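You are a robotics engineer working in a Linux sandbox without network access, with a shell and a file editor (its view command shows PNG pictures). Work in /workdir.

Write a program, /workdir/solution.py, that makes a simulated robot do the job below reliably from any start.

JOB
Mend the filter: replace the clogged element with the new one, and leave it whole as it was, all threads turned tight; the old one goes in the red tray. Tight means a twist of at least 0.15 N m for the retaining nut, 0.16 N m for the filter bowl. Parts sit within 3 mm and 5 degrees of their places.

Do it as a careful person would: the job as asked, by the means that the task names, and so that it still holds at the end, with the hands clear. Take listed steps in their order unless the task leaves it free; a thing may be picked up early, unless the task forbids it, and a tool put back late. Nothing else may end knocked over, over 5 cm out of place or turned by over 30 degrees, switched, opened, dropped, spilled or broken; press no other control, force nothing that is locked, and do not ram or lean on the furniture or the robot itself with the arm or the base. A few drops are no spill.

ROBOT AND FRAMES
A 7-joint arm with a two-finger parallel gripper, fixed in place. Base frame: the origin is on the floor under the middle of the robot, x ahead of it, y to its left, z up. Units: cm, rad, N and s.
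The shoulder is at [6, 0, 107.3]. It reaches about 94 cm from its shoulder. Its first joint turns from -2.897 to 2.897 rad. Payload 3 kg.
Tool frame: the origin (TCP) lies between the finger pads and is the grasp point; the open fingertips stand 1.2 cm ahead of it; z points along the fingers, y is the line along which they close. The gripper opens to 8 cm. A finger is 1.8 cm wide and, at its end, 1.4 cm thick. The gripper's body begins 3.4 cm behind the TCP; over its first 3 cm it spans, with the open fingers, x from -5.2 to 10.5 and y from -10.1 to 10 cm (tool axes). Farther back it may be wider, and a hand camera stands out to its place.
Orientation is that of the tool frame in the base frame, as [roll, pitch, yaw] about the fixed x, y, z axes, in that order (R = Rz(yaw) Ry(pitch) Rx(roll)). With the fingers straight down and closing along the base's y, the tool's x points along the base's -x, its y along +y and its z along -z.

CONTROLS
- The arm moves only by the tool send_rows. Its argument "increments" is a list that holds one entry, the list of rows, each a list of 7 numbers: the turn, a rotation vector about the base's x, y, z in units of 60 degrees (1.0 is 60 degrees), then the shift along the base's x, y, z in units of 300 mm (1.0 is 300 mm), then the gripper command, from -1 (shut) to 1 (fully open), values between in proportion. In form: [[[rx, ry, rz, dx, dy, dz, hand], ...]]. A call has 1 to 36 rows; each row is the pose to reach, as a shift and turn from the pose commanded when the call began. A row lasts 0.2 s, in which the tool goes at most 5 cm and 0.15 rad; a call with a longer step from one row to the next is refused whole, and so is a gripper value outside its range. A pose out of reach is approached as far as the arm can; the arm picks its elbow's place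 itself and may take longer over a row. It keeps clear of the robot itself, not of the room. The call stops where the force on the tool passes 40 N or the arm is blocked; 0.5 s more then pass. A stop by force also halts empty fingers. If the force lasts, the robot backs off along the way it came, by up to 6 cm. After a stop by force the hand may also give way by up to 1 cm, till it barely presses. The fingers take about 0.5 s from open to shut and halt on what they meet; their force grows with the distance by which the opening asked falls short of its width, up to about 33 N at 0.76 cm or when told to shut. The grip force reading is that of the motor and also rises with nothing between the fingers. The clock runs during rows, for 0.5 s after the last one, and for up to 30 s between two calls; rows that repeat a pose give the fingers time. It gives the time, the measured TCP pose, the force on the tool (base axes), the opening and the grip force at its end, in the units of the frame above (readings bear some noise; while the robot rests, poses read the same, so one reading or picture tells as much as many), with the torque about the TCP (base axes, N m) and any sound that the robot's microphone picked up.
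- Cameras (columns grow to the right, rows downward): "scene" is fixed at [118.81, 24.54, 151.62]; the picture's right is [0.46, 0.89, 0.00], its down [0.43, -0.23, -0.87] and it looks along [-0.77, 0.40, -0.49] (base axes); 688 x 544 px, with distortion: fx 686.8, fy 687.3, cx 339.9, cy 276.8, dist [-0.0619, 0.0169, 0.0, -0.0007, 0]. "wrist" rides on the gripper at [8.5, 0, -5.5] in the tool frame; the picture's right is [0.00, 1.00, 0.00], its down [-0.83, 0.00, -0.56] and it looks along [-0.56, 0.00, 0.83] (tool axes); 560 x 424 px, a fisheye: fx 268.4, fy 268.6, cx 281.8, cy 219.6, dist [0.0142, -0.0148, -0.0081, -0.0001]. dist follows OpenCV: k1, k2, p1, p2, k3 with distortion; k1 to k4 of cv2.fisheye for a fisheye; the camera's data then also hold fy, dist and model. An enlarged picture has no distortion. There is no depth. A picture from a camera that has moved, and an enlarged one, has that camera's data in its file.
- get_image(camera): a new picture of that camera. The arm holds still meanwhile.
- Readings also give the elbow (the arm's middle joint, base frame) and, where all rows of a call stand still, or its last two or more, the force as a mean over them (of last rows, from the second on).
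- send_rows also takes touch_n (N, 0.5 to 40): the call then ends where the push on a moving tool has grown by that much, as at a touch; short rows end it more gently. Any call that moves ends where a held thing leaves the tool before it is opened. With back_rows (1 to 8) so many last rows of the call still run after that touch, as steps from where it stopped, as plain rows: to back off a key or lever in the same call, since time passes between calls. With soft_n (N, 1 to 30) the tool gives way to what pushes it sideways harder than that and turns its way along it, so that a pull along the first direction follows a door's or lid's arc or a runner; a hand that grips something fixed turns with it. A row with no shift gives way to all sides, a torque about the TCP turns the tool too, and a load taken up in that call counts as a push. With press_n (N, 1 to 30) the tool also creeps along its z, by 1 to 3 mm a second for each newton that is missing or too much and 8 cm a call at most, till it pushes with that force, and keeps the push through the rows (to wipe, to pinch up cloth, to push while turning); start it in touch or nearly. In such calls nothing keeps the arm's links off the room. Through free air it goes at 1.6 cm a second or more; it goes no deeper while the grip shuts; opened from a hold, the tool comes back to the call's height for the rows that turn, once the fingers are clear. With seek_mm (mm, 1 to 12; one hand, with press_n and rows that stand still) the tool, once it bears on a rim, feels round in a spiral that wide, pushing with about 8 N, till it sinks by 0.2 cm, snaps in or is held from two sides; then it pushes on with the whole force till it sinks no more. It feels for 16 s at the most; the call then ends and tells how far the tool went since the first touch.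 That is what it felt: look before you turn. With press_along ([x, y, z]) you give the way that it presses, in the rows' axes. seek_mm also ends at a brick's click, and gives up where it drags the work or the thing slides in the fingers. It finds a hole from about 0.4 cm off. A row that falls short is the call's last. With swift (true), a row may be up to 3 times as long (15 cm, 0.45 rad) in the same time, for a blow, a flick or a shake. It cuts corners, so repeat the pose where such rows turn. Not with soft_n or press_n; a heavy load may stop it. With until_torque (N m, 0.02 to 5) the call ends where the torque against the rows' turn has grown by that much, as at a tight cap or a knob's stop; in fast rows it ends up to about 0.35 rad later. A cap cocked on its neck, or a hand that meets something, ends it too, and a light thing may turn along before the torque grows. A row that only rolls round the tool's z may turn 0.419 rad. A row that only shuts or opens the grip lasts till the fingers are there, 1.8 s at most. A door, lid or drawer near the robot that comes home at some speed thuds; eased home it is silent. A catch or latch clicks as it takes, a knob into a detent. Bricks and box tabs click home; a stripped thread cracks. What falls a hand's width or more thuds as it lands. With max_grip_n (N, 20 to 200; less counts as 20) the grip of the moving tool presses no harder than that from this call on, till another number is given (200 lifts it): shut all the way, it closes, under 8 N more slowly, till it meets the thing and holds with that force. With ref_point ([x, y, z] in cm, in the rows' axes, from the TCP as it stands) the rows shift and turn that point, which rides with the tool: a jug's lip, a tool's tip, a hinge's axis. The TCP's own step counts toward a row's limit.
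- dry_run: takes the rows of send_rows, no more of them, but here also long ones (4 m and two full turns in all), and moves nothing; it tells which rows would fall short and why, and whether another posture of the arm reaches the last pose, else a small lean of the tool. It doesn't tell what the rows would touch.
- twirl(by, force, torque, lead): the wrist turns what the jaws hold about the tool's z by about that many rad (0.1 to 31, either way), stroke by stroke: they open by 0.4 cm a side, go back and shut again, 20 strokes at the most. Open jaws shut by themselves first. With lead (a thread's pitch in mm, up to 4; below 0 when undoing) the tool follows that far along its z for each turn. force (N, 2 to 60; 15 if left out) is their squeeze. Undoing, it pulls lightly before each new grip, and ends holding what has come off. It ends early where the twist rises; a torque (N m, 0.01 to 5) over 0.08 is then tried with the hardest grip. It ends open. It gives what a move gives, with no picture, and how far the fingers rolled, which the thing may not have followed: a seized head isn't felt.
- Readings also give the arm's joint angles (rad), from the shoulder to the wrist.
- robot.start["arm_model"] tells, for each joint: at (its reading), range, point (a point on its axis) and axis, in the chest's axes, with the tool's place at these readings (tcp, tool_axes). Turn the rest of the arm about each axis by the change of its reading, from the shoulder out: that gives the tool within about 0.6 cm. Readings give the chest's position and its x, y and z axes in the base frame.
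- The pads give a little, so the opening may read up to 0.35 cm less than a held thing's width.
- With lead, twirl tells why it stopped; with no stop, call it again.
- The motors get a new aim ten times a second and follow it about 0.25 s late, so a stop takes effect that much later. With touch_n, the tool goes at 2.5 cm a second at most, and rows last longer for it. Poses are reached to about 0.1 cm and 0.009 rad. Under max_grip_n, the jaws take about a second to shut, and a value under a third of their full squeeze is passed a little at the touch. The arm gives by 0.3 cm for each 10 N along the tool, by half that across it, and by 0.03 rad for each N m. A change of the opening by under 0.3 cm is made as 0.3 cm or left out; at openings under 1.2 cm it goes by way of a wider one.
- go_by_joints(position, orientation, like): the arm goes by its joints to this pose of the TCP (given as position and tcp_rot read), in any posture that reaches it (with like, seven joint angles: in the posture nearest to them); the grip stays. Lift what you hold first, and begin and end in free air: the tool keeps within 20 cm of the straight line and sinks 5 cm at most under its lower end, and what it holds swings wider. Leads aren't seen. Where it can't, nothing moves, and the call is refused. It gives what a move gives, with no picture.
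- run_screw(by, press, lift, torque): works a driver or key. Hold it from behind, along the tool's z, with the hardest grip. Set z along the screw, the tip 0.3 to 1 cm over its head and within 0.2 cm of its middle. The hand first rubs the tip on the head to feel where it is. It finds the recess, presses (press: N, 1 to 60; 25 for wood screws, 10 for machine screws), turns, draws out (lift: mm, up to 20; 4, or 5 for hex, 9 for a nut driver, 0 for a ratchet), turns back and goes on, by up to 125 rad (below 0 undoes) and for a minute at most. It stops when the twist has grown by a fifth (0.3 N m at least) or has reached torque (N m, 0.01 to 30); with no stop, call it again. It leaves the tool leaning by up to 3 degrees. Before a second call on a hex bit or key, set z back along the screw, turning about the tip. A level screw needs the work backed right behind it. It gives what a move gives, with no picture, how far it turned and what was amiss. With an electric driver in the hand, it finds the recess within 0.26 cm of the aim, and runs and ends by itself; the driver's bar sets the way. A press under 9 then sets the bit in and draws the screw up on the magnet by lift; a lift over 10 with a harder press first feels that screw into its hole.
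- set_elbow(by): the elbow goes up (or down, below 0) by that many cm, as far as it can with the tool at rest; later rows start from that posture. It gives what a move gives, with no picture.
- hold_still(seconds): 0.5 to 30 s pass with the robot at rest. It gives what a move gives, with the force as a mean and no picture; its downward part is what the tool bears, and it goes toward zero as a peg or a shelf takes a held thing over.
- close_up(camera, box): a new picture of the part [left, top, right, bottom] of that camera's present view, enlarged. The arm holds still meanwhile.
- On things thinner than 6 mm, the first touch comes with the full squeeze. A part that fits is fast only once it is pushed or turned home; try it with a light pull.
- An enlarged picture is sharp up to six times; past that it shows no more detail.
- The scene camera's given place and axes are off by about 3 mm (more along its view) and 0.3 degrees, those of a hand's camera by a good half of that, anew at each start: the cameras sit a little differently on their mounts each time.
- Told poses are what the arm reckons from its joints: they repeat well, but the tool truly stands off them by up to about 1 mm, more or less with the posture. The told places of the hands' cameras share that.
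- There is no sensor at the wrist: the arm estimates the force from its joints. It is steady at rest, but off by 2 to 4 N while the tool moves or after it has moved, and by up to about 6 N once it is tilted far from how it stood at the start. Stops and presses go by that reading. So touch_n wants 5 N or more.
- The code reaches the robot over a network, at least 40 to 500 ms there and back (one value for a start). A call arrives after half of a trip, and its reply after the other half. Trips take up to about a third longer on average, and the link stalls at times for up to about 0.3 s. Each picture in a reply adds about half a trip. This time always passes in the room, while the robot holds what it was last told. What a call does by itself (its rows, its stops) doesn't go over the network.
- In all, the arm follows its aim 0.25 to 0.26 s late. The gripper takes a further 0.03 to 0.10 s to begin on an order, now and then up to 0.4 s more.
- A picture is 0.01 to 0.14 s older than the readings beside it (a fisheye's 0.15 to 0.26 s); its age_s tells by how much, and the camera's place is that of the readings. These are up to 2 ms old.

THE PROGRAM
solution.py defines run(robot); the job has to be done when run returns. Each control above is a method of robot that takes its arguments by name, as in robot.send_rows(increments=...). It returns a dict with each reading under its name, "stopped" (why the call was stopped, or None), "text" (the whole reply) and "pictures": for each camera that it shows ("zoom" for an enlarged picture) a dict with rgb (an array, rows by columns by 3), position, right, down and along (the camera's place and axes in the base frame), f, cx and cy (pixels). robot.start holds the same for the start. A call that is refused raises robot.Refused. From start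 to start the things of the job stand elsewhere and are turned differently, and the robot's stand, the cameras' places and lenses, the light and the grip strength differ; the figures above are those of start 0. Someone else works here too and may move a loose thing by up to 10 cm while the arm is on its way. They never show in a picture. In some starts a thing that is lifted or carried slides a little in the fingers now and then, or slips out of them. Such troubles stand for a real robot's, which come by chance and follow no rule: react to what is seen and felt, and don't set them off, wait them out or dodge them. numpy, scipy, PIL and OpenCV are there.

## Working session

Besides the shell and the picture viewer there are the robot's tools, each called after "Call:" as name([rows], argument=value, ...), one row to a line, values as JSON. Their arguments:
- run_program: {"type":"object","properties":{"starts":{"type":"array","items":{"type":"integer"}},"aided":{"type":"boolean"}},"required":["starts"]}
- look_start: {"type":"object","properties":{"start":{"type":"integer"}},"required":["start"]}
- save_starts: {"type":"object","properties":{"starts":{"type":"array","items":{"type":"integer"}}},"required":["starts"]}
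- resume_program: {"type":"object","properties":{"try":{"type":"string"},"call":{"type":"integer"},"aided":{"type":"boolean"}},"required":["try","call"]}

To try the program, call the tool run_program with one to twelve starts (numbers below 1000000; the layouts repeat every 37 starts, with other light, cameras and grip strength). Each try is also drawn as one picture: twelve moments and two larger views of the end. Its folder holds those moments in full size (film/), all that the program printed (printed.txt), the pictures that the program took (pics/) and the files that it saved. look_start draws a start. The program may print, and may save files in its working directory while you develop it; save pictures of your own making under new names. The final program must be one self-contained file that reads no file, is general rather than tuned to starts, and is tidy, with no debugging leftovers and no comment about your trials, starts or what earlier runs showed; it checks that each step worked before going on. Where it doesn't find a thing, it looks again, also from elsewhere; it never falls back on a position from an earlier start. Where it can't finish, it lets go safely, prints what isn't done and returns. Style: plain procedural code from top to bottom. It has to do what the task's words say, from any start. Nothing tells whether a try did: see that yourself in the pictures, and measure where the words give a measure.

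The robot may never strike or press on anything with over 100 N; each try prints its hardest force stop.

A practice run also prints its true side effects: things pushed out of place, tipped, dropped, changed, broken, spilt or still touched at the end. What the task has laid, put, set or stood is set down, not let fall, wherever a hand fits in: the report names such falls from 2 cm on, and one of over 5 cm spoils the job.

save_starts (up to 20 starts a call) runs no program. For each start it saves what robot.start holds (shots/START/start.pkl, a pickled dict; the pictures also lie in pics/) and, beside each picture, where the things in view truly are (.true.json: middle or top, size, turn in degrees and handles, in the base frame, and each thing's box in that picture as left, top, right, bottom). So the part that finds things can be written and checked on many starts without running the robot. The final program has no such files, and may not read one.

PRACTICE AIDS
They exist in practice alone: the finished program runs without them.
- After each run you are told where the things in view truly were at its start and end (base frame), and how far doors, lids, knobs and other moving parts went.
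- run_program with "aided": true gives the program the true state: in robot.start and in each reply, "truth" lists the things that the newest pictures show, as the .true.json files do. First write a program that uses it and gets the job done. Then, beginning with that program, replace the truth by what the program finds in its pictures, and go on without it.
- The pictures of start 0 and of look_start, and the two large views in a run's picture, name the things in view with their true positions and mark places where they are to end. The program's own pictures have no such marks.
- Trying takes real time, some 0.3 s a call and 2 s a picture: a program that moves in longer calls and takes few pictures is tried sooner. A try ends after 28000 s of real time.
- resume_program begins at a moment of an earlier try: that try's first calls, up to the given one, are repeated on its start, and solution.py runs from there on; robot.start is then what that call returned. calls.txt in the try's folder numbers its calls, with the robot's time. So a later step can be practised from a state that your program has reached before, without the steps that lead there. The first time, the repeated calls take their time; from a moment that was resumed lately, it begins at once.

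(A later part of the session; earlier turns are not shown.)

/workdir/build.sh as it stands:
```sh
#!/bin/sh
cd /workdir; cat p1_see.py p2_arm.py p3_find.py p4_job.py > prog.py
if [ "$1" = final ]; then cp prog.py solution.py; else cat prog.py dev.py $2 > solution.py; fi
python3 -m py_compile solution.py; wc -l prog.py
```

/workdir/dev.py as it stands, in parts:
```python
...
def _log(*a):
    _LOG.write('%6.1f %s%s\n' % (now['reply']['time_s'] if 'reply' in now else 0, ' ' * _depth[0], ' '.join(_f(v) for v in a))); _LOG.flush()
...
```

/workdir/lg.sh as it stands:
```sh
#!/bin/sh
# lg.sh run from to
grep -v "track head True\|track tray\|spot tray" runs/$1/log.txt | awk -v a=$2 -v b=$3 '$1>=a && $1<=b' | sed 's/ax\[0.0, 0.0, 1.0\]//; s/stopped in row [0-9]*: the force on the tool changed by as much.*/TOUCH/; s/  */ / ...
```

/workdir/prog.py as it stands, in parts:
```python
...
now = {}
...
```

Call:
run_program(starts=[1000,1076,1152,1228,1304,1380,1456,1532,1608,1684,1760,1836], aided=false)

```text
start 1000: the program ran to its end; ended at 954 s after 329 calls; force stops 0; side effects: none; picture: runs/046_start1000/film.png
truly, at the start (base frame, cm): new element middle [34.2, 62.1, 76.6], turned -8.0 degrees; retaining nut middle [12.5, 62.4, 83.3], turned -45.0 degrees; filter bowl middle [12.5, 62.4, 82.7], turned -45.0 degrees; clogged element middle [12.5, 62.4, 79.8], turned -45.0 degrees; red tray top [3.3, 74.5, 74.4], turned 135.0 degrees; air supply lever middle [42.6, 48.0, 81.7], turned to 0.0 degrees (shut 0.0, open 90.0); hose plug middle [36.1, 35.1, 74.7], turned -133.0 degrees; hose plug middle [37.1, 39.5, 74.7], turned -133.0 degrees; hose plug middle [31.6, 34.0, 74.7], turned -133.0 degrees; hose plug middle [41.6,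 40.6, 74.7], turned -133.0 degrees; hose plug middle [30.5, 29.6, 74.7], turned -133.0 degrees
truly, at the end (base frame, cm): new element middle [12.5, 62.5, 79.8], turned 8.0 degrees; retaining nut middle [12.5, 62.4, 83.3], turned 62.0 degrees; filter bowl middle [12.5, 62.4, 82.7], turned -19.0 degrees; clogged element middle [3.5, 74.4, 77.0], turned -46.0 degrees; red tray top [3.3, 74.5, 74.4], turned 135.0 degrees; waste tray middle [3.3, 74.5, 75.7], turned -45.0 degrees; clamp ring middle [-2.8, 83.4, 74.4], turned 135.0 degrees; lens clip middle [-16.6, 76.0, 74.9], turned -45.0 degrees; long scan lens middle [-12.0, 82.0, 75.3], turned -45.0 degrees; leaflet middle [24.0, 88.2, 87.3], turned -43.0 degrees; rotor nut middle [2.8, 89.1, 74.8], turned -45.0 degrees; lens clip middle [-20.9, 80.3, 74.9], turned -45.0 degrees; polygon mirror middle [-8.8, 89.4, 74.6], turned -45.0 degrees; beam sensor middle [-3.2, 95.1, 75.5], turned -45.0 degrees
truly, parts that move: air supply lever turns from 0 (shut) to 90 (open) degrees: 0 at the start, 0 to 0 on the way, 0 at the end
The filter is mended: new element in, nut and bowl tight, old element in the tray.

start 1076: the program ran to its end; ended at 1017 s after 348 calls; force stops 0; side effects: none; picture: runs/046_start1076/film.png
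truly, at the start (base frame, cm): new element middle [40.7, 58.6, 76.6], turned -15.0 degrees; retaining nut middle [24.7, 68.0, 83.3], turned 0.0 degrees; filter bowl middle [24.7, 68.0, 82.7], turned 0.0 degrees; clogged element middle [24.7, 68.0, 79.8], turned 0.0 degrees; red tray top [9.7, 70.0, 74.4], turned -180.0 degrees; lens clip middle [-5.5, 57.0, 74.9], turned 0.0 degrees; lens clip middle [-11.5, 57.0, 74.9], turned 0.0 degrees; long scan lens middle [-6.5, 64.5, 75.3], turned 0.0 degrees; waste tray middle [9.7, 70.0, 75.7], turned 0.0 degrees; clamp ring middle [-1.0, 72.0, 74.4], turned -180.0 degrees
truly, at the end (base frame, cm): new element middle [24.7, 68.0, 79.8], turned 15.0 degrees; retaining nut middle [24.7, 68.0, 83.3], turned 104.0 degrees; filter bowl middle [24.7, 68.0, 82.7], turned 130.0 degrees; clogged element middle [9.7, 70.1, 77.0], turned 0.0 degrees; red tray top [9.7, 70.0, 74.4], turned -180.0 degrees; waste tray middle [9.7, 70.0, 75.7], turned 0.0 degrees; lens clip middle [-5.5, 57.0, 74.9], turned 0.0 degrees; long scan lens middle [-6.5, 64.5, 75.3], turned 0.0 degrees; clamp ring middle [-1.0, 72.0, 74.4], turned -180.0 degrees; rotor nut middle [-1.0, 80.0, 74.8], turned 0.0 degrees; lens clip middle [-11.5, 57.0, 74.9], turned 0.0 degrees; polygon mirror middle [-9.5, 72.0, 74.6], turned 0.0 degrees; beam sensor middle [-9.5, 80.0, 75.5], turned 0.0 degrees
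truly, parts that move: air supply lever turns from 0 (shut) to 90 (open) degrees: 0 at the start, 0 to 0 on the way, 0 at the end
Trying again, as the bowl slipped out of the fingers.
The filter is mended: new element in, nut and bowl tight, old element in the tray.

start 1152: the program ran to its end; ended at 993 s after 359 calls; force stops 3, the hardest at 40 N; side effects: none; picture: runs/046_start1152/film.png
truly, at the start (base frame, cm): new element middle [59.2, 14.7, 76.6], turned -153.0 degrees; retaining nut middle [48.0, 20.3, 83.3], turned -90.0 degrees; filter bowl middle [48.0, 20.3, 82.7], turned -90.0 degrees; clogged element middle [48.0, 20.3, 79.8], turned -90.0 degrees; red tray top [50.0, 35.3, 74.4], turned 90.0 degrees; air supply lever middle [59.0, -11.2, 81.7], turned to 0.0 degrees (shut 0.0, open 90.0); hose plug middle [41.4, -13.3, 74.7], turned -178.0 degrees; hose plug middle [49.2, -13.3, 74.7], turned -178.0 degrees; hose plug middle [37.5, -15.7, 74.7], turned -178.0 degrees; hose plug middle [45.3, -15.7, 74.7], turned -178.0 degrees
truly, at the end (base frame, cm): new element middle [48.0, 20.3, 79.8], turned 148.0 degrees; retaining nut middle [48.0, 20.3, 83.3], turned 59.0 degrees; filter bowl middle [48.0, 20.3, 82.7], turned 97.0 degrees; clogged element middle [49.9, 35.4, 77.0], turned -90.0 degrees; waste tray middle [50.0, 35.3, 75.7], turned -90.0 degrees; clamp ring middle [52.0, 46.0, 74.4], turned 90.0 degrees; rotor nut middle [60.0, 46.0, 74.8], turned -90.0 degrees; long scan lens middle [44.5, 51.5, 75.3], turned -90.0 degrees; lens clip middle [37.0, 50.5, 74.9], turned -90.0 degrees; polygon mirror middle [52.0, 54.5, 74.6], turned -90.0 degrees; beam sensor middle [60.0, 54.5, 75.5], turned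 -90.0 degrees; leaflet middle [80.0, 30.3, 87.3], turned -75.0 degrees; lens clip middle [37.0, 56.5, 74.9], turned -90.0 degrees
truly, parts that move: air supply lever turns from 0 (shut) to 90 (open) degrees: 0 at the start, 0 to 0 on the way, 0 at the end
The filter is mended: new element in, nut and bowl tight, old element in the tray.

start 1228: the program ran to its end; ended at 1111 s after 406 calls; force stops 0; side effects: none; picture: runs/046_start1228/film.png
truly, at the start (base frame, cm): new element middle [44.7, 69.3, 76.6], turned 30.0 degrees; retaining nut middle [19.7, 73.0, 83.3], turned 0.0 degrees; filter bowl middle [19.7, 73.0, 82.7], turned 0.0 degrees; clogged element middle [19.7, 73.0, 79.8], turned 0.0 degrees; red tray top [4.7, 75.0, 74.4], turned -180.0 degrees
truly, at the end (base frame, cm): new element middle [19.7, 73.0, 79.8], turned 26.0 degrees; retaining nut middle [19.7, 73.0, 83.3], turned 71.0 degrees; filter bowl middle [19.7, 73.0, 82.7], turned 120.0 degrees; clogged element middle [4.7, 75.0, 77.0], turned 0.0 degrees; red tray top [4.7, 75.0, 74.4], turned 180.0 degrees; waste tray middle [4.7, 75.0, 75.7], turned 0.0 degrees; lens clip middle [-10.5, 62.0, 74.9], turned 0.0 degrees; long scan lens middle [-11.5, 69.5, 75.3], turned 0.0 degrees; clamp ring middle [-6.0, 77.0, 74.4], turned -180.0 degrees; lens clip middle [-16.5, 62.0, 74.9], turned 0.0 degrees; polygon mirror middle [-14.5, 77.0, 74.6], turned 0.0 degrees; rotor nut middle [-6.0, 85.0, 74.8], turned 0.0 degrees; beam sensor middle [-14.5, 85.0, 75.5], turned 0.0 degrees
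truly, parts that move: air supply lever turns from 0 (shut) to 90 (open) degrees: 0 at the start, 0 to 0 on the way, 0 at the end
Trying again, as the nut slipped out of the fingers.
Trying again, as the new element slipped out of the fingers.
The filter is mended: new element in, nut and bowl tight, old element in the tray.

start 1304: the program ran to its end; ended at 987 s after 339 calls; force stops 0; side effects: none; picture: runs/046_start1304/film.png
truly, at the start (base frame, cm): new element middle [34.3, 57.1, 76.6], turned 41.0 degrees; retaining nut middle [34.7, 68.0, 83.3], turned 0.0 degrees; filter bowl middle [34.7, 68.0, 82.7], turned 0.0 degrees; clogged element middle [34.7, 68.0, 79.8], turned 0.0 degrees; red tray top [19.7, 70.0, 74.4], turned 180.0 degrees
truly, at the end (base frame, cm): new element middle [34.7, 68.0, 79.8], turned 26.0 degrees; retaining nut middle [34.7, 68.0, 83.3], turned -27.0 degrees; filter bowl middle [34.7, 68.0, 82.7], turned -113.0 degrees; clogged element middle [19.7, 70.1, 77.0], turned 0.0 degrees; red tray top [19.7, 70.0, 74.4], turned 180.0 degrees; waste tray middle [19.7, 70.0, 75.7], turned 0.0 degrees; lens clip middle [4.5, 57.0, 74.9], turned 0.0 degrees; long scan lens middle [3.5, 64.5, 75.3], turned 0.0 degrees; clamp ring middle [9.0, 72.0, 74.4], turned 180.0 degrees; lens clip middle [-1.5, 57.0, 74.9], turned 0.0 degrees; rotor nut middle [9.0, 80.0, 74.8], turned 0.0 degrees; polygon mirror middle [0.5, 72.0, 74.6], turned 0.0 degrees; beam sensor middle [0.5, 80.0, 75.5], turned 0.0 degrees
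truly, parts that move: air supply lever turns from 0 (shut) to 90 (open) degrees: 0 at the start, 0 to 0 on the way, 0 at the end
The filter is mended: new element in, nut and bowl tight, old element in the tray.

start 1380: the program ran to its end; ended at 935 s after 336 calls; force stops 0; side effects: none; picture: runs/046_start1380/film.png
truly, at the start (base frame, cm): new element middle [40.8, 73.7, 76.6], turned 137.0 degrees; retaining nut middle [29.7, 68.0, 83.3], turned 0.0 degrees; filter bowl middle [29.7, 68.0, 82.7], turned 0.0 degrees; clogged element middle [29.7, 68.0, 79.8], turned 0.0 degrees; red tray top [14.7, 70.0, 74.4], turned -180.0 degrees; lens clip middle [-6.5, 57.0, 74.9], turned 0.0 degrees
truly, at the end (base frame, cm): new element middle [29.7, 68.1, 79.8], turned 137.0 degrees; retaining nut middle [29.7, 68.0, 83.3], turned -83.0 degrees; filter bowl middle [29.7, 68.0, 82.7], turned 24.0 degrees; clogged element middle [14.5, 70.2, 77.0], turned 14.0 degrees; red tray top [14.7, 70.0, 74.4], turned 180.0 degrees; waste tray middle [14.7, 70.0, 75.7], turned 0.0 degrees; lens clip middle [-0.5, 57.0, 74.9], turned 0.0 degrees; long scan lens middle [-1.5, 64.5, 75.3], turned 0.0 degrees; clamp ring middle [4.0, 72.0, 74.4], turned -180.0 degrees; lens clip middle [-6.5, 57.0, 74.9], turned 0.0 degrees; rotor nut middle [4.0, 80.0, 74.8], turned 0.0 degrees; polygon mirror middle [-4.5, 72.0, 74.6], turned 0.0 degrees; beam sensor middle [-4.5, 80.0, 75.5], turned 0.0 degrees; leaflet middle [26.6, 98.9, 87.3], turned -15.0 degrees
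truly, parts that move: air supply lever turns from 0 (shut) to 90 (open) degrees: 0 at the start, 0 to 0 on the way, 0 at the end
The filter is mended: new element in, nut and bowl tight, old element in the tray.

start 1456: the program ran to its end; ended at 1062 s after 358 calls; force stops 0; side effects: none; picture: runs/046_start1456/film.png
truly, at the start (base frame, cm): new element middle [30.9, 68.8, 76.6], turned 123.0 degrees; retaining nut middle [19.7, 73.0, 83.3], turned 0.0 degrees; filter bowl middle [19.7, 73.0, 82.7], turned 0.0 degrees; clogged element middle [19.7, 73.0, 79.8], turned 0.0 degrees; red tray top [4.7, 75.0, 74.4], turned 180.0 degrees; lens clip middle [-10.5, 62.0, 74.9], turned 0.0 degrees; lens clip middle [-16.5, 62.0, 74.9], turned 0.0 degrees
truly, at the end (base frame, cm): new element middle [19.7, 73.0, 79.8], turned 122.0 degrees; retaining nut middle [19.7, 73.0, 83.3], turned -166.0 degrees; filter bowl middle [19.7, 73.0, 82.7], turned -179.0 degrees; clogged element middle [4.8, 74.9, 77.0], turned 133.0 degrees; red tray top [4.7, 75.0, 74.4], turned 180.0 degrees; waste tray middle [4.7, 75.0, 75.7], turned 0.0 degrees; lens clip middle [-10.5, 62.0, 74.9], turned 0.0 degrees; long scan lens middle [-11.5, 69.5, 75.3], turned 0.0 degrees; clamp ring middle [-6.0, 77.0, 74.4], turned 180.0 degrees; lens clip middle [-16.5, 62.0, 74.9], turned 0.0 degrees; polygon mirror middle [-14.5, 77.0, 74.6], turned 0.0 degrees; rotor nut middle [-6.0, 85.0, 74.8], turned 0.0 degrees; beam sensor middle [-14.5, 85.0, 75.5], turned 0.0 degrees
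truly, parts that move: air supply lever turns from 0 (shut) to 90 (open) degrees: 0 at the start, 0 to 0 on the way, 0 at the end
Trying again, as the nut slipped out of the fingers.
Trying again, as the old element slipped out of the fingers.
The filter is mended: new element in, nut and bowl tight, old element in the tray.

start 1532: the program ran to its end; ended at 995 s after 330 calls; force stops 0; side effects: none; picture: runs/046_start1532/film.png
truly, at the start (base frame, cm): new element middle [40.3, 65.4, 76.6], turned 74.0 degrees; retaining nut middle [29.7, 68.0, 83.3], turned 0.0 degrees; filter bowl middle [29.7, 68.0, 82.7], turned 0.0 degrees; clogged element middle [29.7, 68.0, 79.8], turned 0.0 degrees; red tray top [14.7, 70.0, 74.4], turned 180.0 degrees; lens clip middle [-0.5, 57.0, 74.9], turned 0.0 degrees; lens clip middle [-6.5, 57.0, 74.9], turned 0.0 degrees; long scan lens middle [-1.5, 64.5, 75.3], turned 0.0 degrees; waste tray middle [14.7, 70.0, 75.7], turned 0.0 degrees; clamp ring middle [4.0, 72.0, 74.4], turned 180.0 degrees; polygon mirror middle [-4.5, 72.0, 74.6], turned 0.0 degrees
truly, at the end (base frame, cm): new element middle [29.8, 68.0, 79.8], turned 73.0 degrees; retaining nut middle [29.7, 68.0, 83.3], turned -30.0 degrees; filter bowl middle [29.7, 68.0, 82.7], turned 42.0 degrees; clogged element middle [14.8, 70.1, 77.0], turned 151.0 degrees; red tray top [14.7, 70.0, 74.4], turned 180.0 degrees; waste tray middle [14.7, 70.0, 75.7], turned 0.0 degrees; lens clip middle [-0.5, 57.0, 74.9], turned 0.0 degrees; long scan lens middle [-1.5, 64.5, 75.3], turned 0.0 degrees; clamp ring middle [4.0, 72.0, 74.4], turned 180.0 degrees; lens clip middle [-6.5, 57.0, 74.9], turned 0.0 degrees; rotor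 nut middle [4.0, 80.0, 74.8], turned 0.0 degrees; polygon mirror middle [-4.5, 72.0, 74.6], turned 0.0 degrees; beam sensor middle [-4.5, 80.0, 75.5], turned 0.0 degrees; leaflet middle [29.2, 97.7, 87.3], turned -8.0 degrees
truly, parts that move: air supply lever turns from 0 (shut) to 90 (open) degrees: 0 at the start, 0 to 0 on the way, 0 at the end
The filter is mended: new element in, nut and bowl tight, old element in the tray.

start 1608: the program ran to its end; ended at 935 s after 333 calls; force stops 0; side effects: none; picture: runs/046_start1608/film.png
truly, at the start (base frame, cm): new element middle [42.2, 63.6, 76.6], turned -104.0 degrees; retaining nut middle [29.7, 68.0, 83.3], turned 0.0 degrees; filter bowl middle [29.7, 68.0, 82.7], turned 0.0 degrees; clogged element middle [29.7, 68.0, 79.8], turned 0.0 degrees; red tray top [14.7, 70.0, 74.4], turned 180.0 degrees; lens clip middle [-0.5, 57.0, 74.9], turned 0.0 degrees; lens clip middle [-6.5, 57.0, 74.9], turned 0.0 degrees; long scan lens middle [-1.5, 64.5, 75.3], turned 0.0 degrees; clamp ring middle [4.0, 72.0, 74.4], turned 180.0 degrees; polygon mirror middle [-4.5, 72.0, 74.6], turned 0.0 degrees; waste tray middle [14.7, 70.0, 75.7], turned 0.0 degrees; beam sensor middle [-4.5, 80.0, 75.5], turned 0.0 degrees; rotor nut middle [4.0, 80.0, 74.8], turned 0.0 degrees
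truly, at the end (base frame, cm): new element middle [29.7, 68.0, 79.8], turned -104.0 degrees; retaining nut middle [29.7, 68.0, 83.3], turned -159.0 degrees; filter bowl middle [29.7, 68.0, 82.7], turned 29.0 degrees; clogged element middle [14.8, 70.0, 77.0], turned 150.0 degrees; red tray top [14.7, 70.0, 74.4], turned 180.0 degrees; waste tray middle [14.7, 70.0, 75.7], turned 0.0 degrees; lens clip middle [-0.5, 57.0, 74.9], turned 0.0 degrees; long scan lens middle [-1.5, 64.5, 75.3], turned 0.0 degrees; clamp ring middle [4.0, 72.0, 74.4], turned 180.0 degrees; lens clip middle [-6.5, 57.0, 74.9], turned 0.0 degrees; rotor nut middle [4.0, 80.0, 74.8], turned 0.0 degrees; polygon mirror middle [-4.5, 72.0, 74.6], turned 0.0 degrees; beam sensor middle [-4.5, 80.0, 75.5], turned 0.0 degrees; leaflet middle [31.5, 91.6, 87.3], turned -2.0 degrees
truly, parts that move: air supply lever turns from 0 (shut) to 90 (open) degrees: 0 at the start, 0 to 0 on the way, 0 at the end
The filter is mended: new element in, nut and bowl tight, old element in the tray.

start 1684: the program ran to its end; ended at 991 s after 347 calls; force stops 0; side effects: none; picture: runs/046_start1684/film.png
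truly, at the start (base frame, cm): new element middle [39.3, 72.1, 76.6], turned -156.0 degrees; retaining nut middle [24.7, 73.0, 83.3], turned 0.0 degrees; filter bowl middle [24.7, 73.0, 82.7], turned 0.0 degrees; clogged element middle [24.7, 73.0, 79.8], turned 0.0 degrees; red tray top [9.7, 75.0, 74.4], turned -180.0 degrees; lens clip middle [-5.5, 62.0, 74.9], turned 0.0 degrees; lens clip middle [-11.5, 62.0, 74.9], turned 0.0 degrees; long scan lens middle [-6.5, 69.5, 75.3], turned 0.0 degrees
truly, at the end (base frame, cm): new element middle [24.7, 73.0, 79.8], turned -156.0 degrees; retaining nut middle [24.7, 73.0, 83.3], turned -108.0 degrees; filter bowl middle [24.7, 73.0, 82.7], turned 109.0 degrees; clogged element middle [9.6, 75.3, 77.0], turned 135.0 degrees; red tray top [9.7, 75.0, 74.4], turned 180.0 degrees; waste tray middle [9.7, 75.0, 75.7], turned 0.0 degrees; lens clip middle [-5.5, 62.0, 74.9], turned 0.0 degrees; long scan lens middle [-6.5, 69.5, 75.3], turned 0.0 degrees; clamp ring middle [-1.0, 77.0, 74.4], turned -180.0 degrees; lens clip middle [-11.5, 62.0, 74.9], turned 0.0 degrees; polygon mirror middle [-9.5, 77.0, 74.6], turned 0.0 degrees; rotor nut middle [-1.0, 85.0, 74.8], turned 0.0 degrees; beam sensor middle [-9.5, 85.0, 75.5], turned 0.0 degrees
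truly, parts that move: air supply lever turns from 0 (shut) to 90 (open) degrees: 0 at the start, 0 to 0 on the way, 0 at the end
The filter is mended: new element in, nut and bowl tight, old element in the tray.

start 1760: the program ran to its end; ended at 1019 s after 329 calls; force stops 0; side effects: none; picture: runs/046_start1760/film.png
truly, at the start (base frame, cm): new element middle [13.1, 79.3, 76.6], turned -147.0 degrees; retaining nut middle [14.7, 68.0, 83.3], turned 0.0 degrees; filter bowl middle [14.7, 68.0, 82.7], turned 0.0 degrees; clogged element middle [14.7, 68.0, 79.8], turned 0.0 degrees; red tray top [-0.3, 70.0, 74.4], turned -180.0 degrees
truly, at the end (base frame, cm): new element middle [14.7, 68.0, 79.8], turned 123.0 degrees; retaining nut middle [14.7, 68.0, 83.3], turned -99.0 degrees; filter bowl middle [14.7, 68.0, 82.7], turned 27.0 degrees; clogged element middle [-0.4, 69.9, 77.0], turned 0.0 degrees; red tray top [-0.3, 70.0, 74.4], turned 180.0 degrees; waste tray middle [-0.3, 70.0, 75.7], turned 0.0 degrees; lens clip middle [-15.5, 57.0, 74.9], turned 0.0 degrees; clamp ring middle [-11.0, 72.0, 74.4], turned -180.0 degrees; long scan lens middle [-16.5, 64.5, 75.3], turned 0.0 degrees; rotor nut middle [-11.0, 80.0, 74.8], turned 0.0 degrees; lens clip middle [-21.5, 57.0, 74.9], turned 0.0 degrees; polygon mirror middle [-19.5, 72.0, 74.6], turned 0.0 degrees; beam sensor middle [-19.5, 80.0, 75.5], turned 0.0 degrees; leaflet middle [1.1, 95.7, 87.3], turned -1.0 degrees
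truly, parts that move: air supply lever turns from 0 (shut) to 90 (open) degrees: 0 at the start, 0 to 0 on the way, 0 at the end
The filter is mended: new element in, nut and bowl tight, old element in the tray.

start 1836: the program ran to its end; ended at 1004 s after 337 calls; force stops 0; side effects: none; picture: runs/046_start1836/film.png
truly, at the start (base frame, cm): new element middle [56.0, 63.2, 76.6], turned 109.0 degrees; retaining nut middle [29.7, 73.0, 83.3], turned 0.0 degrees; filter bowl middle [29.7, 73.0, 82.7], turned 0.0 degrees; clogged element middle [29.7, 73.0, 79.8], turned 0.0 degrees; red tray top [14.7, 75.0, 74.4], turned 180.0 degrees; lens clip middle [-0.5, 62.0, 74.9], turned 0.0 degrees
truly, at the end (base frame, cm): new element middle [29.7, 73.0, 79.8], turned 94.0 degrees; retaining nut middle [29.7, 73.0, 83.3], turned -30.0 degrees; filter bowl middle [29.7, 73.0, 82.7], turned 14.0 degrees; clogged element middle [14.6, 75.0, 77.0], turned 0.0 degrees; red tray top [14.7, 75.0, 74.4], turned 180.0 degrees; lens clip middle [-0.5, 62.0, 74.9], turned 0.0 degrees; waste tray middle [14.7, 75.0, 75.7], turned 0.0 degrees; long scan lens middle [-1.5, 69.5, 75.3], turned 0.0 degrees; clamp ring middle [4.0, 77.0, 74.4], turned 180.0 degrees; lens clip middle [-6.5, 62.0, 74.9], turned 0.0 degrees; polygon mirror middle [-4.5, 77.0, 74.6], turned 0.0 degrees; rotor nut middle [4.0, 85.0, 74.8], turned 0.0 degrees; beam sensor middle [-4.5, 85.0, 75.5], turned 0.0 degrees
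truly, parts that move: air supply lever turns from 0 (shut) to 90 (open) degrees: 0 at the start, 0 to 0 on the way, 0 at the end
The filter is mended: new element in, nut and bowl tight, old element in the tray.
```

```bash
cd /workdir && grep -v "send_rows$\|get_image$" runs/046_start1152/calls.txt | head -50; echo; grep -v "send_rows$\|get_image$" runs/046_start1000/calls.txt | tr '\n' ';'; ls runs/046_start1152
```

```text
2 3.1 s go_by_joints
29 126.5 s twirl
47 184.1 s twirl
72 219.9 s twirl
87 235.7 s twirl
102 312.7 s twirl
117 395.2 s twirl
132 436.9 s twirl
231 653.4 s twirl
246 732.3 s twirl
262 764.8 s twirl
278 783.4 s twirl
279 789.2 s twirl
316 900.3 s twirl
330 929.9 s twirl
344 953.8 s twirl
345 965.6 s twirl

2 3.8 s go_by_joints;29 129.0 s twirl;43 167.1 s twirl;67 264.5 s twirl;83 347.1 s twirl;98 386.3 s twirl;198 608.6 s twirl;214 689.3 s twirl;231 721.4 s twirl;247 748.4 s twirl;248 760.3 s twirl;285 865.6 s twirl;300 894.0 s twirl;314 916.9 s twirl;315 929.4 s twirl;calls.txt
film
film.png
pics
printed.txt
solution.py
```

View /workdir/runs/046_start1152/film.png

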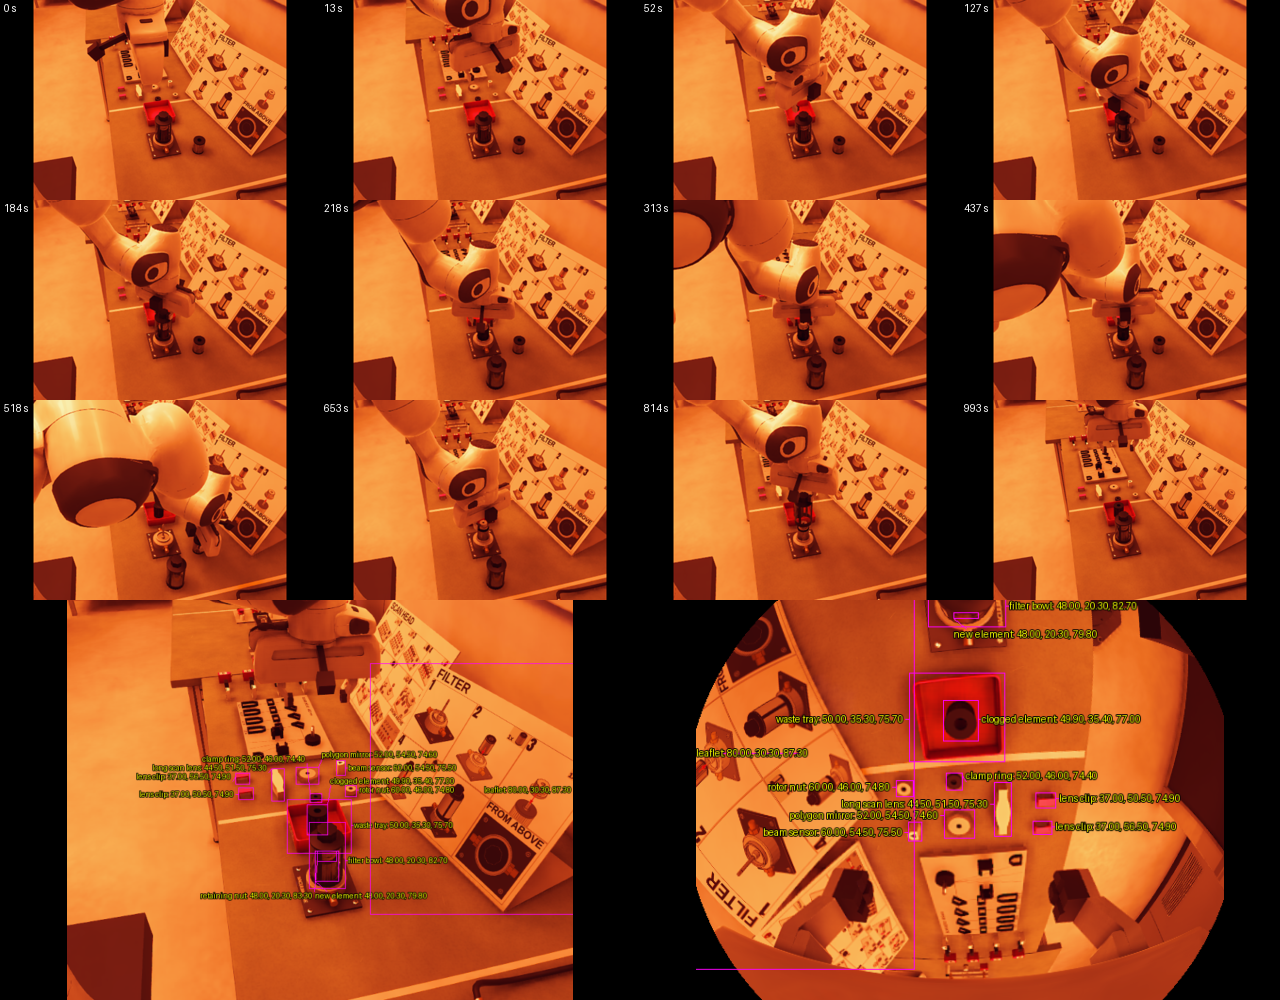

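```bash
cd /workdir && cat > /tmp/verb.py <<'E'

_c2 = call
def call(control, **k):
    before = now['reply']['joint angles']
    r = _c2(control, **k)
    if control == 'twirl' or ('as much as was asked' not in r and r):
        _log('FULL', control, str(before), '->', str(now['reply']['joint angles']), str(now['reply']['elbow']), r, '||', now['reply']['text'].replace('\n', ' | ')[-420:])
    return r
E
./build.sh x /tmp/verb.py
```

```text
1200 prog.py
```

Call:
run_program(starts=[1152], aided=true)

```text
start 1152: the program ran to its end; ended at 961 s after 335 calls; force stops 1, the hardest at 40 N; side effects: none; picture: runs/047_start1152/film.png
truly, at the start (base frame, cm): new element middle [59.2, 14.7, 76.6], turned -153.0 degrees; retaining nut middle [48.0, 20.3, 83.3], turned -90.0 degrees; filter bowl middle [48.0, 20.3, 82.7], turned -90.0 degrees; clogged element middle [48.0, 20.3, 79.8], turned -90.0 degrees; red tray top [50.0, 35.3, 74.4], turned 90.0 degrees; air supply lever middle [59.0, -11.2, 81.7], turned to 0.0 degrees (shut 0.0, open 90.0); hose plug middle [41.4, -13.3, 74.7], turned -178.0 degrees; hose plug middle [49.2, -13.3, 74.7], turned -178.0 degrees; hose plug middle [37.5, -15.7, 74.7], turned -178.0 degrees; hose plug middle [45.3, -15.7, 74.7], turned -178.0 degrees
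truly, at the end (base frame, cm): new element middle [48.0, 20.3, 79.8], turned 147.0 degrees; retaining nut middle [48.0, 20.3, 83.3], turned 51.0 degrees; filter bowl middle [48.0, 20.3, 82.7], turned 98.0 degrees; clogged element middle [49.9, 35.4, 77.0], turned -90.0 degrees; waste tray middle [50.0, 35.3, 75.7], turned -90.0 degrees; clamp ring middle [52.0, 46.0, 74.4], turned 90.0 degrees; rotor nut middle [60.0, 46.0, 74.8], turned -90.0 degrees; long scan lens middle [44.5, 51.5, 75.3], turned -90.0 degrees; lens clip middle [37.0, 50.5, 74.9], turned -90.0 degrees; polygon mirror middle [52.0, 54.5, 74.6], turned -90.0 degrees; beam sensor middle [60.0, 54.5, 75.5], turned -90.0 degrees; leaflet middle [80.0, 30.3, 87.3], turned -75.0 degrees; lens clip middle [37.0, 56.5, 74.9], turned -90.0 degrees
truly, parts that move: air supply lever turns from 0 (shut) to 90 (open) degrees: 0 at the start, 0 to 0 on the way, 0 at the end
The filter is mended: new element in, nut and bowl tight, old element in the tray.
```

```bash
cd /workdir && cp bak/prog_046_final.py solution.py; grep "FULL" runs/047_start1152/log.txt | sed 's/time_s.*opening/opening/; s/joint angles.*elbow/elbow/' | cut -c1-520
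```

```text
 123.9  FULL twirl [0.553, 0.113, -0.096, 2.513, 0.017, 0.518, -0.812] -> [0.093, 0.106, 0.349, 2.51, -0.072, 0.536, -3.201] [16.71, 3.79, 137.91]  || .29, 88.31] | tcp_rot: [-3.141, 0.003, 0.56] | force: [-0.6, -0.2, -0.5] | mean force: [-0.61, -0.18, -0.54] | ft_torque: [-0.15, -0.14, -0.17] | opening: 5.09 | finger_force: 0.0 | elbow: [16.71, 3.79, 137.91] | chest position: [-0.01, 0.01, 107.3] | chest axes: [[1.0, 0.0, 0.0], [0.0, 1.0, 0.0], [0.0, 0.0, 1.0]] | fingers rolled: -15.01 | strokes: 6
 181.9  FULL twirl [0.145, 0.105, 0.298, 2.513, -0.066, 0.525, -0.756] -> [-0.056, 0.099, 0.497, 2.503, -0.087, 0.562, -3.365] [16.58, 3.4, 137.98] it has come off its thread and is still held || : [-3.138, 0.009, 0.737] | force: [0.6, -1.9, -1.7] | ft_torque: [0.08, -0.02, -0.28] | opening: 3.31 | finger_force: 24.1 | elbow: [16.58, 3.4, 137.98] | chest position: [-0.01, 0.01, 107.3] | chest axes: [[1.0, 0.0, 0.0], [0.0, 1.0, 0.0], [0.0, 0.0, 1.0]] | fingers rolled: -8.901 | strokes: 4 | stopped: it has come off i
 275.8  FULL twirl [-0.115, 0.239, 0.527, 2.506, -0.279, 0.445, -0.599] -> [-0.597, 0.372, 0.965, 2.48, -0.653, 0.529, -3.478] [22.89, -3.29, 135.0]  || , 20.25, 84.62] | tcp_rot: [3.131, 0.002, 1.255] | force: [0.3, -1.5, -1.0] | mean force: [0.32, -1.6, -1.0] | ft_torque: [0.0, -0.11, -0.05] | opening: 3.86 | finger_force: 0.0 | elbow: [22.89, -3.29, 135.0] | chest position: [-0.01, 0.01, 107.3] | chest axes: [[1.0, 0.0, 0.0], [0.0, 1.0, 0.0], [0.0, 0.0, 1.0]] | fingers rolled: -15.708 | strokes: 6
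 357.0  FULL twirl [-0.264, 0.257, 0.665, 2.499, -0.363, 0.468, -0.541] -> [-0.728, 0.463, 1.094, 2.459, -0.801, 0.609, -3.55] [23.91, -6.2, 133.91]  || 0.3, 84.84] | tcp_rot: [3.131, 0.012, 1.428] | force: [-0.9, -0.9, 1.0] | mean force: [-0.77, -0.91, 0.92] | ft_torque: [-0.22, -0.19, -0.12] | opening: 3.86 | finger_force: 0.1 | elbow: [23.91, -6.2, 133.91] | chest position: [-0.01, 0.01, 107.3] | chest axes: [[1.0, 0.0, 0.0], [0.0, 1.0, 0.0], [0.0, 0.0, 1.0]] | fingers rolled: -15.882 | strokes: 6
 398.2  FULL twirl [-0.344, 0.265, 0.74, 2.501, -0.391, 0.471, -0.525] -> [-0.86, 0.585, 1.223, 2.443, -0.929, 0.707, -3.482] [24.8, -9.9, 132.11] it has come off its thread and is still held || _rot: [3.14, 0.0, 1.433] | force: [-0.6, -0.4, 0.4] | ft_torque: [-0.17, -0.09, -0.14] | opening: 2.52 | finger_force: 24.3 | elbow: [24.8, -9.9, 132.11] | chest position: [-0.01, 0.01, 107.3] | chest axes: [[1.0, 0.0, 0.0], [0.0, 1.0, 0.0], [0.0, 0.0, 1.0]] | fingers rolled: -6.458 | strokes: 3 | stopped: it has come off i
 623.2  FULL twirl [0.155, 0.192, 0.281, 2.513, -0.119, 0.452, -0.71] -> [0.497, 0.19, -0.045, 2.512, 0.028, 0.44, 1.805] [18.49, 6.39, 136.82]  || 8, 20.3, 84.82] | tcp_rot: [-3.14, -0.004, 1.766] | force: [-0.1, -1.7, 0.7] | mean force: [-0.17, -1.71, 0.73] | ft_torque: [0.07, -0.18, -0.21] | opening: 3.91 | finger_force: 0.0 | elbow: [18.49, 6.39, 136.82] | chest position: [-0.01, 0.01, 107.3] | chest axes: [[1.0, 0.0, 0.0], [0.0, 1.0, 0.0], [0.0, 0.0, 1.0]] | fingers rolled: 18.326 | strokes: 7
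 701.7  FULL twirl [0.314, 0.194, 0.129, 2.515, -0.056, 0.431, -0.757] -> [0.553, 0.201, -0.096, 2.512, 0.028, 0.433, 1.815] [18.6, 6.88, 136.6]  || 9, 20.3, 84.49] | tcp_rot: [-3.141, 0.007, 1.761] | force: [-0.8, -0.7, -1.1] | mean force: [-0.9, -0.7, -1.2] | ft_torque: [-0.19, -0.11, -0.12] | opening: 3.91 | finger_force: 0.1 | elbow: [18.6, 6.88, 136.6] | chest position: [-0.01, 0.01, 107.3] | chest axes: [[1.0, 0.0, 0.0], [0.0, 1.0, 0.0], [0.0, 0.0, 1.0]] | fingers rolled: 18.326 | strokes: 7
 734.6  FULL twirl [0.353, 0.202, 0.093, 2.512, -0.051, 0.433, -0.759] -> [0.567, 0.206, -0.108, 2.512, 0.054, 0.426, 0.737] [18.71, 7.0, 136.6] the twist at the wrist rose to the torque asked for || .6, -1.0, 0.4] | mean force: [-0.67, -1.03, 0.32] | ft_torque: [-0.13, -0.14, -0.2] | opening: 3.96 | finger_force: 0.1 | elbow: [18.71, 7.0, 136.6] | chest position: [-0.01, 0.01, 107.3] | chest axes: [[1.0, 0.0, 0.0], [0.0, 1.0, 0.0], [0.0, 0.0, 1.0]] | fingers rolled: 1.117 | strokes: 3 | stopped: the twist at the w
 753.1  FULL twirl [0.438, 0.202, 0.014, 2.51, -0.007, 0.433, -0.792] -> [0.438, 0.202, 0.012, 2.508, -0.007, 0.433, -0.792] [19.11, 6.19, 136.6] the force on the tool passed its limit at 40 N (the readings are from after the stop); the commanded pose is now the measured one || .4 | elbow: [19.11, 6.19, 136.6] | chest position: [-0.01, 0.01, 107.3] | chest axes: [[1.0, 0.0, 0.0], [0.0, 1.0, 0.0], [0.0, 0.0, 1.0]] | stops so far: 1, the hardest at 40 N | stopped: the force on the tool passed its limit at 40 N (the r
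 759.6  FULL twirl [0.438, 0.202, 0.012, 2.508, -0.007, 0.433, -0.792] -> [0.403, 0.204, 0.045, 2.51, -0.023, 0.429, -0.183] [19.18, 6.0, 136.6]  || 0, -2.491] | force: [-1.5, -1.1, -0.5] | mean force: [-1.61, -0.79, -0.8] | ft_torque: [-0.15, -0.24, -0.2] | opening: 3.86 | finger_force: 0.0 | elbow: [19.18, 6.0, 136.6] | chest position: [-0.01, 0.01, 107.3] | chest axes: [[1.0, 0.0, 0.0], [0.0, 1.0, 0.0], [0.0, 0.0, 1.0]] | stops so far: 1, the hardest at 40 N | fingers rolled: 0.593 | strokes: 1
 868.7  FULL twirl [0.358, 0.096, 0.094, 2.513, -0.024, 0.532, -0.78] -> [0.396, 0.11, 0.052, 2.52, -0.028, 0.501, 1.662] [16.61, 4.91, 137.81]  || , 1.953] | force: [-1.9, -1.5, -1.6] | mean force: [-1.96, -1.56, -1.5] | ft_torque: [-0.16, -0.26, -0.18] | opening: 5.09 | finger_force: 0.1 | elbow: [16.61, 4.91, 137.81] | chest position: [-0.01, 0.01, 107.3] | chest axes: [[1.0, 0.0, 0.0], [0.0, 1.0, 0.0], [0.0, 0.0, 1.0]] | stops so far: 1, the hardest at 40 N | fingers rolled: 18.151 | strokes: 7
 897.6  FULL twirl [0.333, 0.112, 0.115, 2.519, -0.031, 0.511, -0.775] -> [0.375, 0.112, 0.073, 2.515, -0.024, 0.511, -0.168] [16.68, 4.89, 137.8] the twist at the wrist rose to the torque asked for || , 0.26] | ft_torque: [-0.23, -0.11, -0.12] | opening: 5.09 | finger_force: 0.0 | elbow: [16.68, 4.89, 137.8] | chest position: [-0.01, 0.01, 107.3] | chest axes: [[1.0, 0.0, 0.0], [0.0, 1.0, 0.0], [0.0, 0.0, 1.0]] | stops so far: 1, the hardest at 40 N | fingers rolled: 0.367 | strokes: 2 | stopped: the twist at the 
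 922.2  FULL twirl [0.356, 0.112, 0.093, 2.517, -0.024, 0.511, -0.778] -> [0.363, 0.113, 0.086, 2.513, -0.024, 0.513, -0.651] [16.71, 4.81, 137.81] the twist at the wrist rose to the torque asked for || , -0.37] | ft_torque: [0.01, -0.12, 0.04] | opening: 5.11 | finger_force: 0.2 | elbow: [16.71, 4.81, 137.81] | chest position: [-0.01, 0.01, 107.3] | chest axes: [[1.0, 0.0, 0.0], [0.0, 1.0, 0.0], [0.0, 0.0, 1.0]] | stops so far: 1, the hardest at 40 N | fingers rolled: 0.035 | strokes: 2 | stopped: the twist at the
 934.1  FULL twirl [0.363, 0.113, 0.086, 2.513, -0.024, 0.513, -0.651] -> [0.372, 0.113, 0.077, 2.512, -0.021, 0.517, -0.489] [16.68, 4.91, 137.79] the twist at the wrist rose to the torque asked for || -0.67] | ft_torque: [-0.21, -0.24, -0.21] | opening: 5.09 | finger_force: 0.0 | elbow: [16.68, 4.91, 137.79] | chest position: [-0.01, 0.01, 107.3] | chest axes: [[1.0, 0.0, 0.0], [0.0, 1.0, 0.0], [0.0, 0.0, 1.0]] | stops so far: 1, the hardest at 40 N | fingers rolled: 0.017 | strokes: 2 | stopped: the twist at the
```

```bash
cd /workdir && ./lg.sh 047_start1152 700 765 170 | grep -v FULL; echo; for d in runs/04[2347]_* runs/039_*; do echo -n "${d#runs/}: "; awk '/> screw_on nut/{p=1} /> check_tray/{p=0} /> screw_on bowl/{printf "| "} p && /\* twirl/{s=/rose to/?"T":/force on the tool/?"F":"-"; match($0,/rolled: [-0-9.]+/); printf "%s%s ", s, substr($0,RSTART+8,RLENGTH-8)}' $d/log.txt; echo; done; grep -l "passed its limit" runs/0[2-4]*/log.txt
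```

```text
 701.7 * twirl (47.99 20.30 84.49) op 3.91 F (-0.80 -0.70 -1.10) T -0.12 q3 -0.1 q7 1.8 el 137 fingers rolled: 18.326 strokes: 7
 704.1 height nut -0.01 1.00 true [48.0,20.3,83.3] tilt 0 yaw 132.0
 711.9 height nut 0.03 0.99 true [48.0,20.3,83.3] tilt 0 yaw 132.0
 713.3 height nut 0.02 0.99 true [48.0,20.3,83.3] tilt 0 yaw 132.0
 716.4 height nut 0.00 1.00 true [48.0,20.3,83.3] tilt 0 yaw 132.0
 719.6 reached nut [47.92,20.4,84.4]
 734.6 * twirl (47.99 20.29 84.31) op 3.96 F (-0.60 -1.00 0.40) T -0.20 q3 -0.1 q7 0.7 el 137 the twist at the wrist rose to the torque asked for fingers rolled: 1.117 st
 737.2 height nut -0.00 1.00 true [48.0,20.3,83.3] tilt 0 yaw 56.0
 743.4 height nut 0.01 1.00 true [48.0,20.3,83.3] tilt 0 yaw 56.0
 744.8 height nut 0.00 1.00 true [48.0,20.3,83.3] tilt 0 yaw 56.0
 747.9 height nut 0.01 1.00 true [48.0,20.3,83.3] tilt 0 yaw 56.0
 751.1 reached nut [47.91,20.37,84.37]
 753.1 * twirl (48.03 20.35 84.37) op 2.90 F (-2.80 -0.40 0.60) T -0.04 q3 0.0 q7 -0.8 el 137 the force on the tool passed its limit at 40 N (the readings fingers rolled:
 759.6 * twirl (48.08 20.35 84.37) op 3.86 F (-1.50 -1.10 -0.50) T -0.20 q3 0.0 q7 -0.2 el 137 fingers rolled: 0.593 strokes: 1
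 762.1 > screw_on bowl
 762.1 > put_on bowl
 762.1 > stand_up bowl
 762.1 grip [47.8,4.38,84.51] ax[0.0,0.0,-1.0] roll -0.68 tilt 0.00

042_start12: -18.326 -18.326 T1.1 T0.262 T0.017 | -18.326 T0.192 T0.017 T0.017 
042_start3: -18.675 -18.675 T0.384 T0.017 -0.593 | -18.675 T0.017 T0.017 T0.017 
042_start65: -18.675 -18.675 T0.367 T0.017 -0.593 | -18.675 T0.035 T0.017 T0.017 
042_start97: -18.326 -18.326 T1.117 T0.017 T0.017 | -18.326 T0.192 T0.017 T0.017 
043_start12: 
043_start3: 
043_start65: -18.675 -18.675 T0.646 T0.262 -0.593 | -18.675 T0.017 T0.017 T0.017 
044_start12: -18.326 -18.326 T1.1 T0.262 T0.017 | -18.326 T0.209 T0.017 T0.017 
044_start20: -18.675 -18.5 T0.367 T0.035 T0.017 | | -17.279 T1.1 T0.017 T0.017 
044_start27: 
044_start3: -17.453 -17.453 T3.142 T0.035 T0.017 | -18.675 T0.017 T0.017 T0.017 
047_start1152: -18.326 -18.326 T1.117 F0.0 -0.593 | -18.151 T0.367 T0.035 T0.017 
039_start54: 
039_start65: 
039_start88: -17.802 -18.5 T1.536 T0.017 T0.017 | | | T18.71 T0.017 T0.017 
039_start97: -17.279 -17.279 T3.421 -0.593 -0.593 | | | | -18.326 T2.688 T0.017 T0.017 
runs/026_start26/log.txt
runs/029_start24/log.txt
runs/031_start44/log.txt
runs/047_start1152/log.txt
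```

```bash
cd /workdir && grep -ho "passed its limit at [0-9]* N" runs/0*/log.txt | sort | uniq -c; ./build.sh
```

```text
      7 passed its limit at 40 N
1200 prog.py
```

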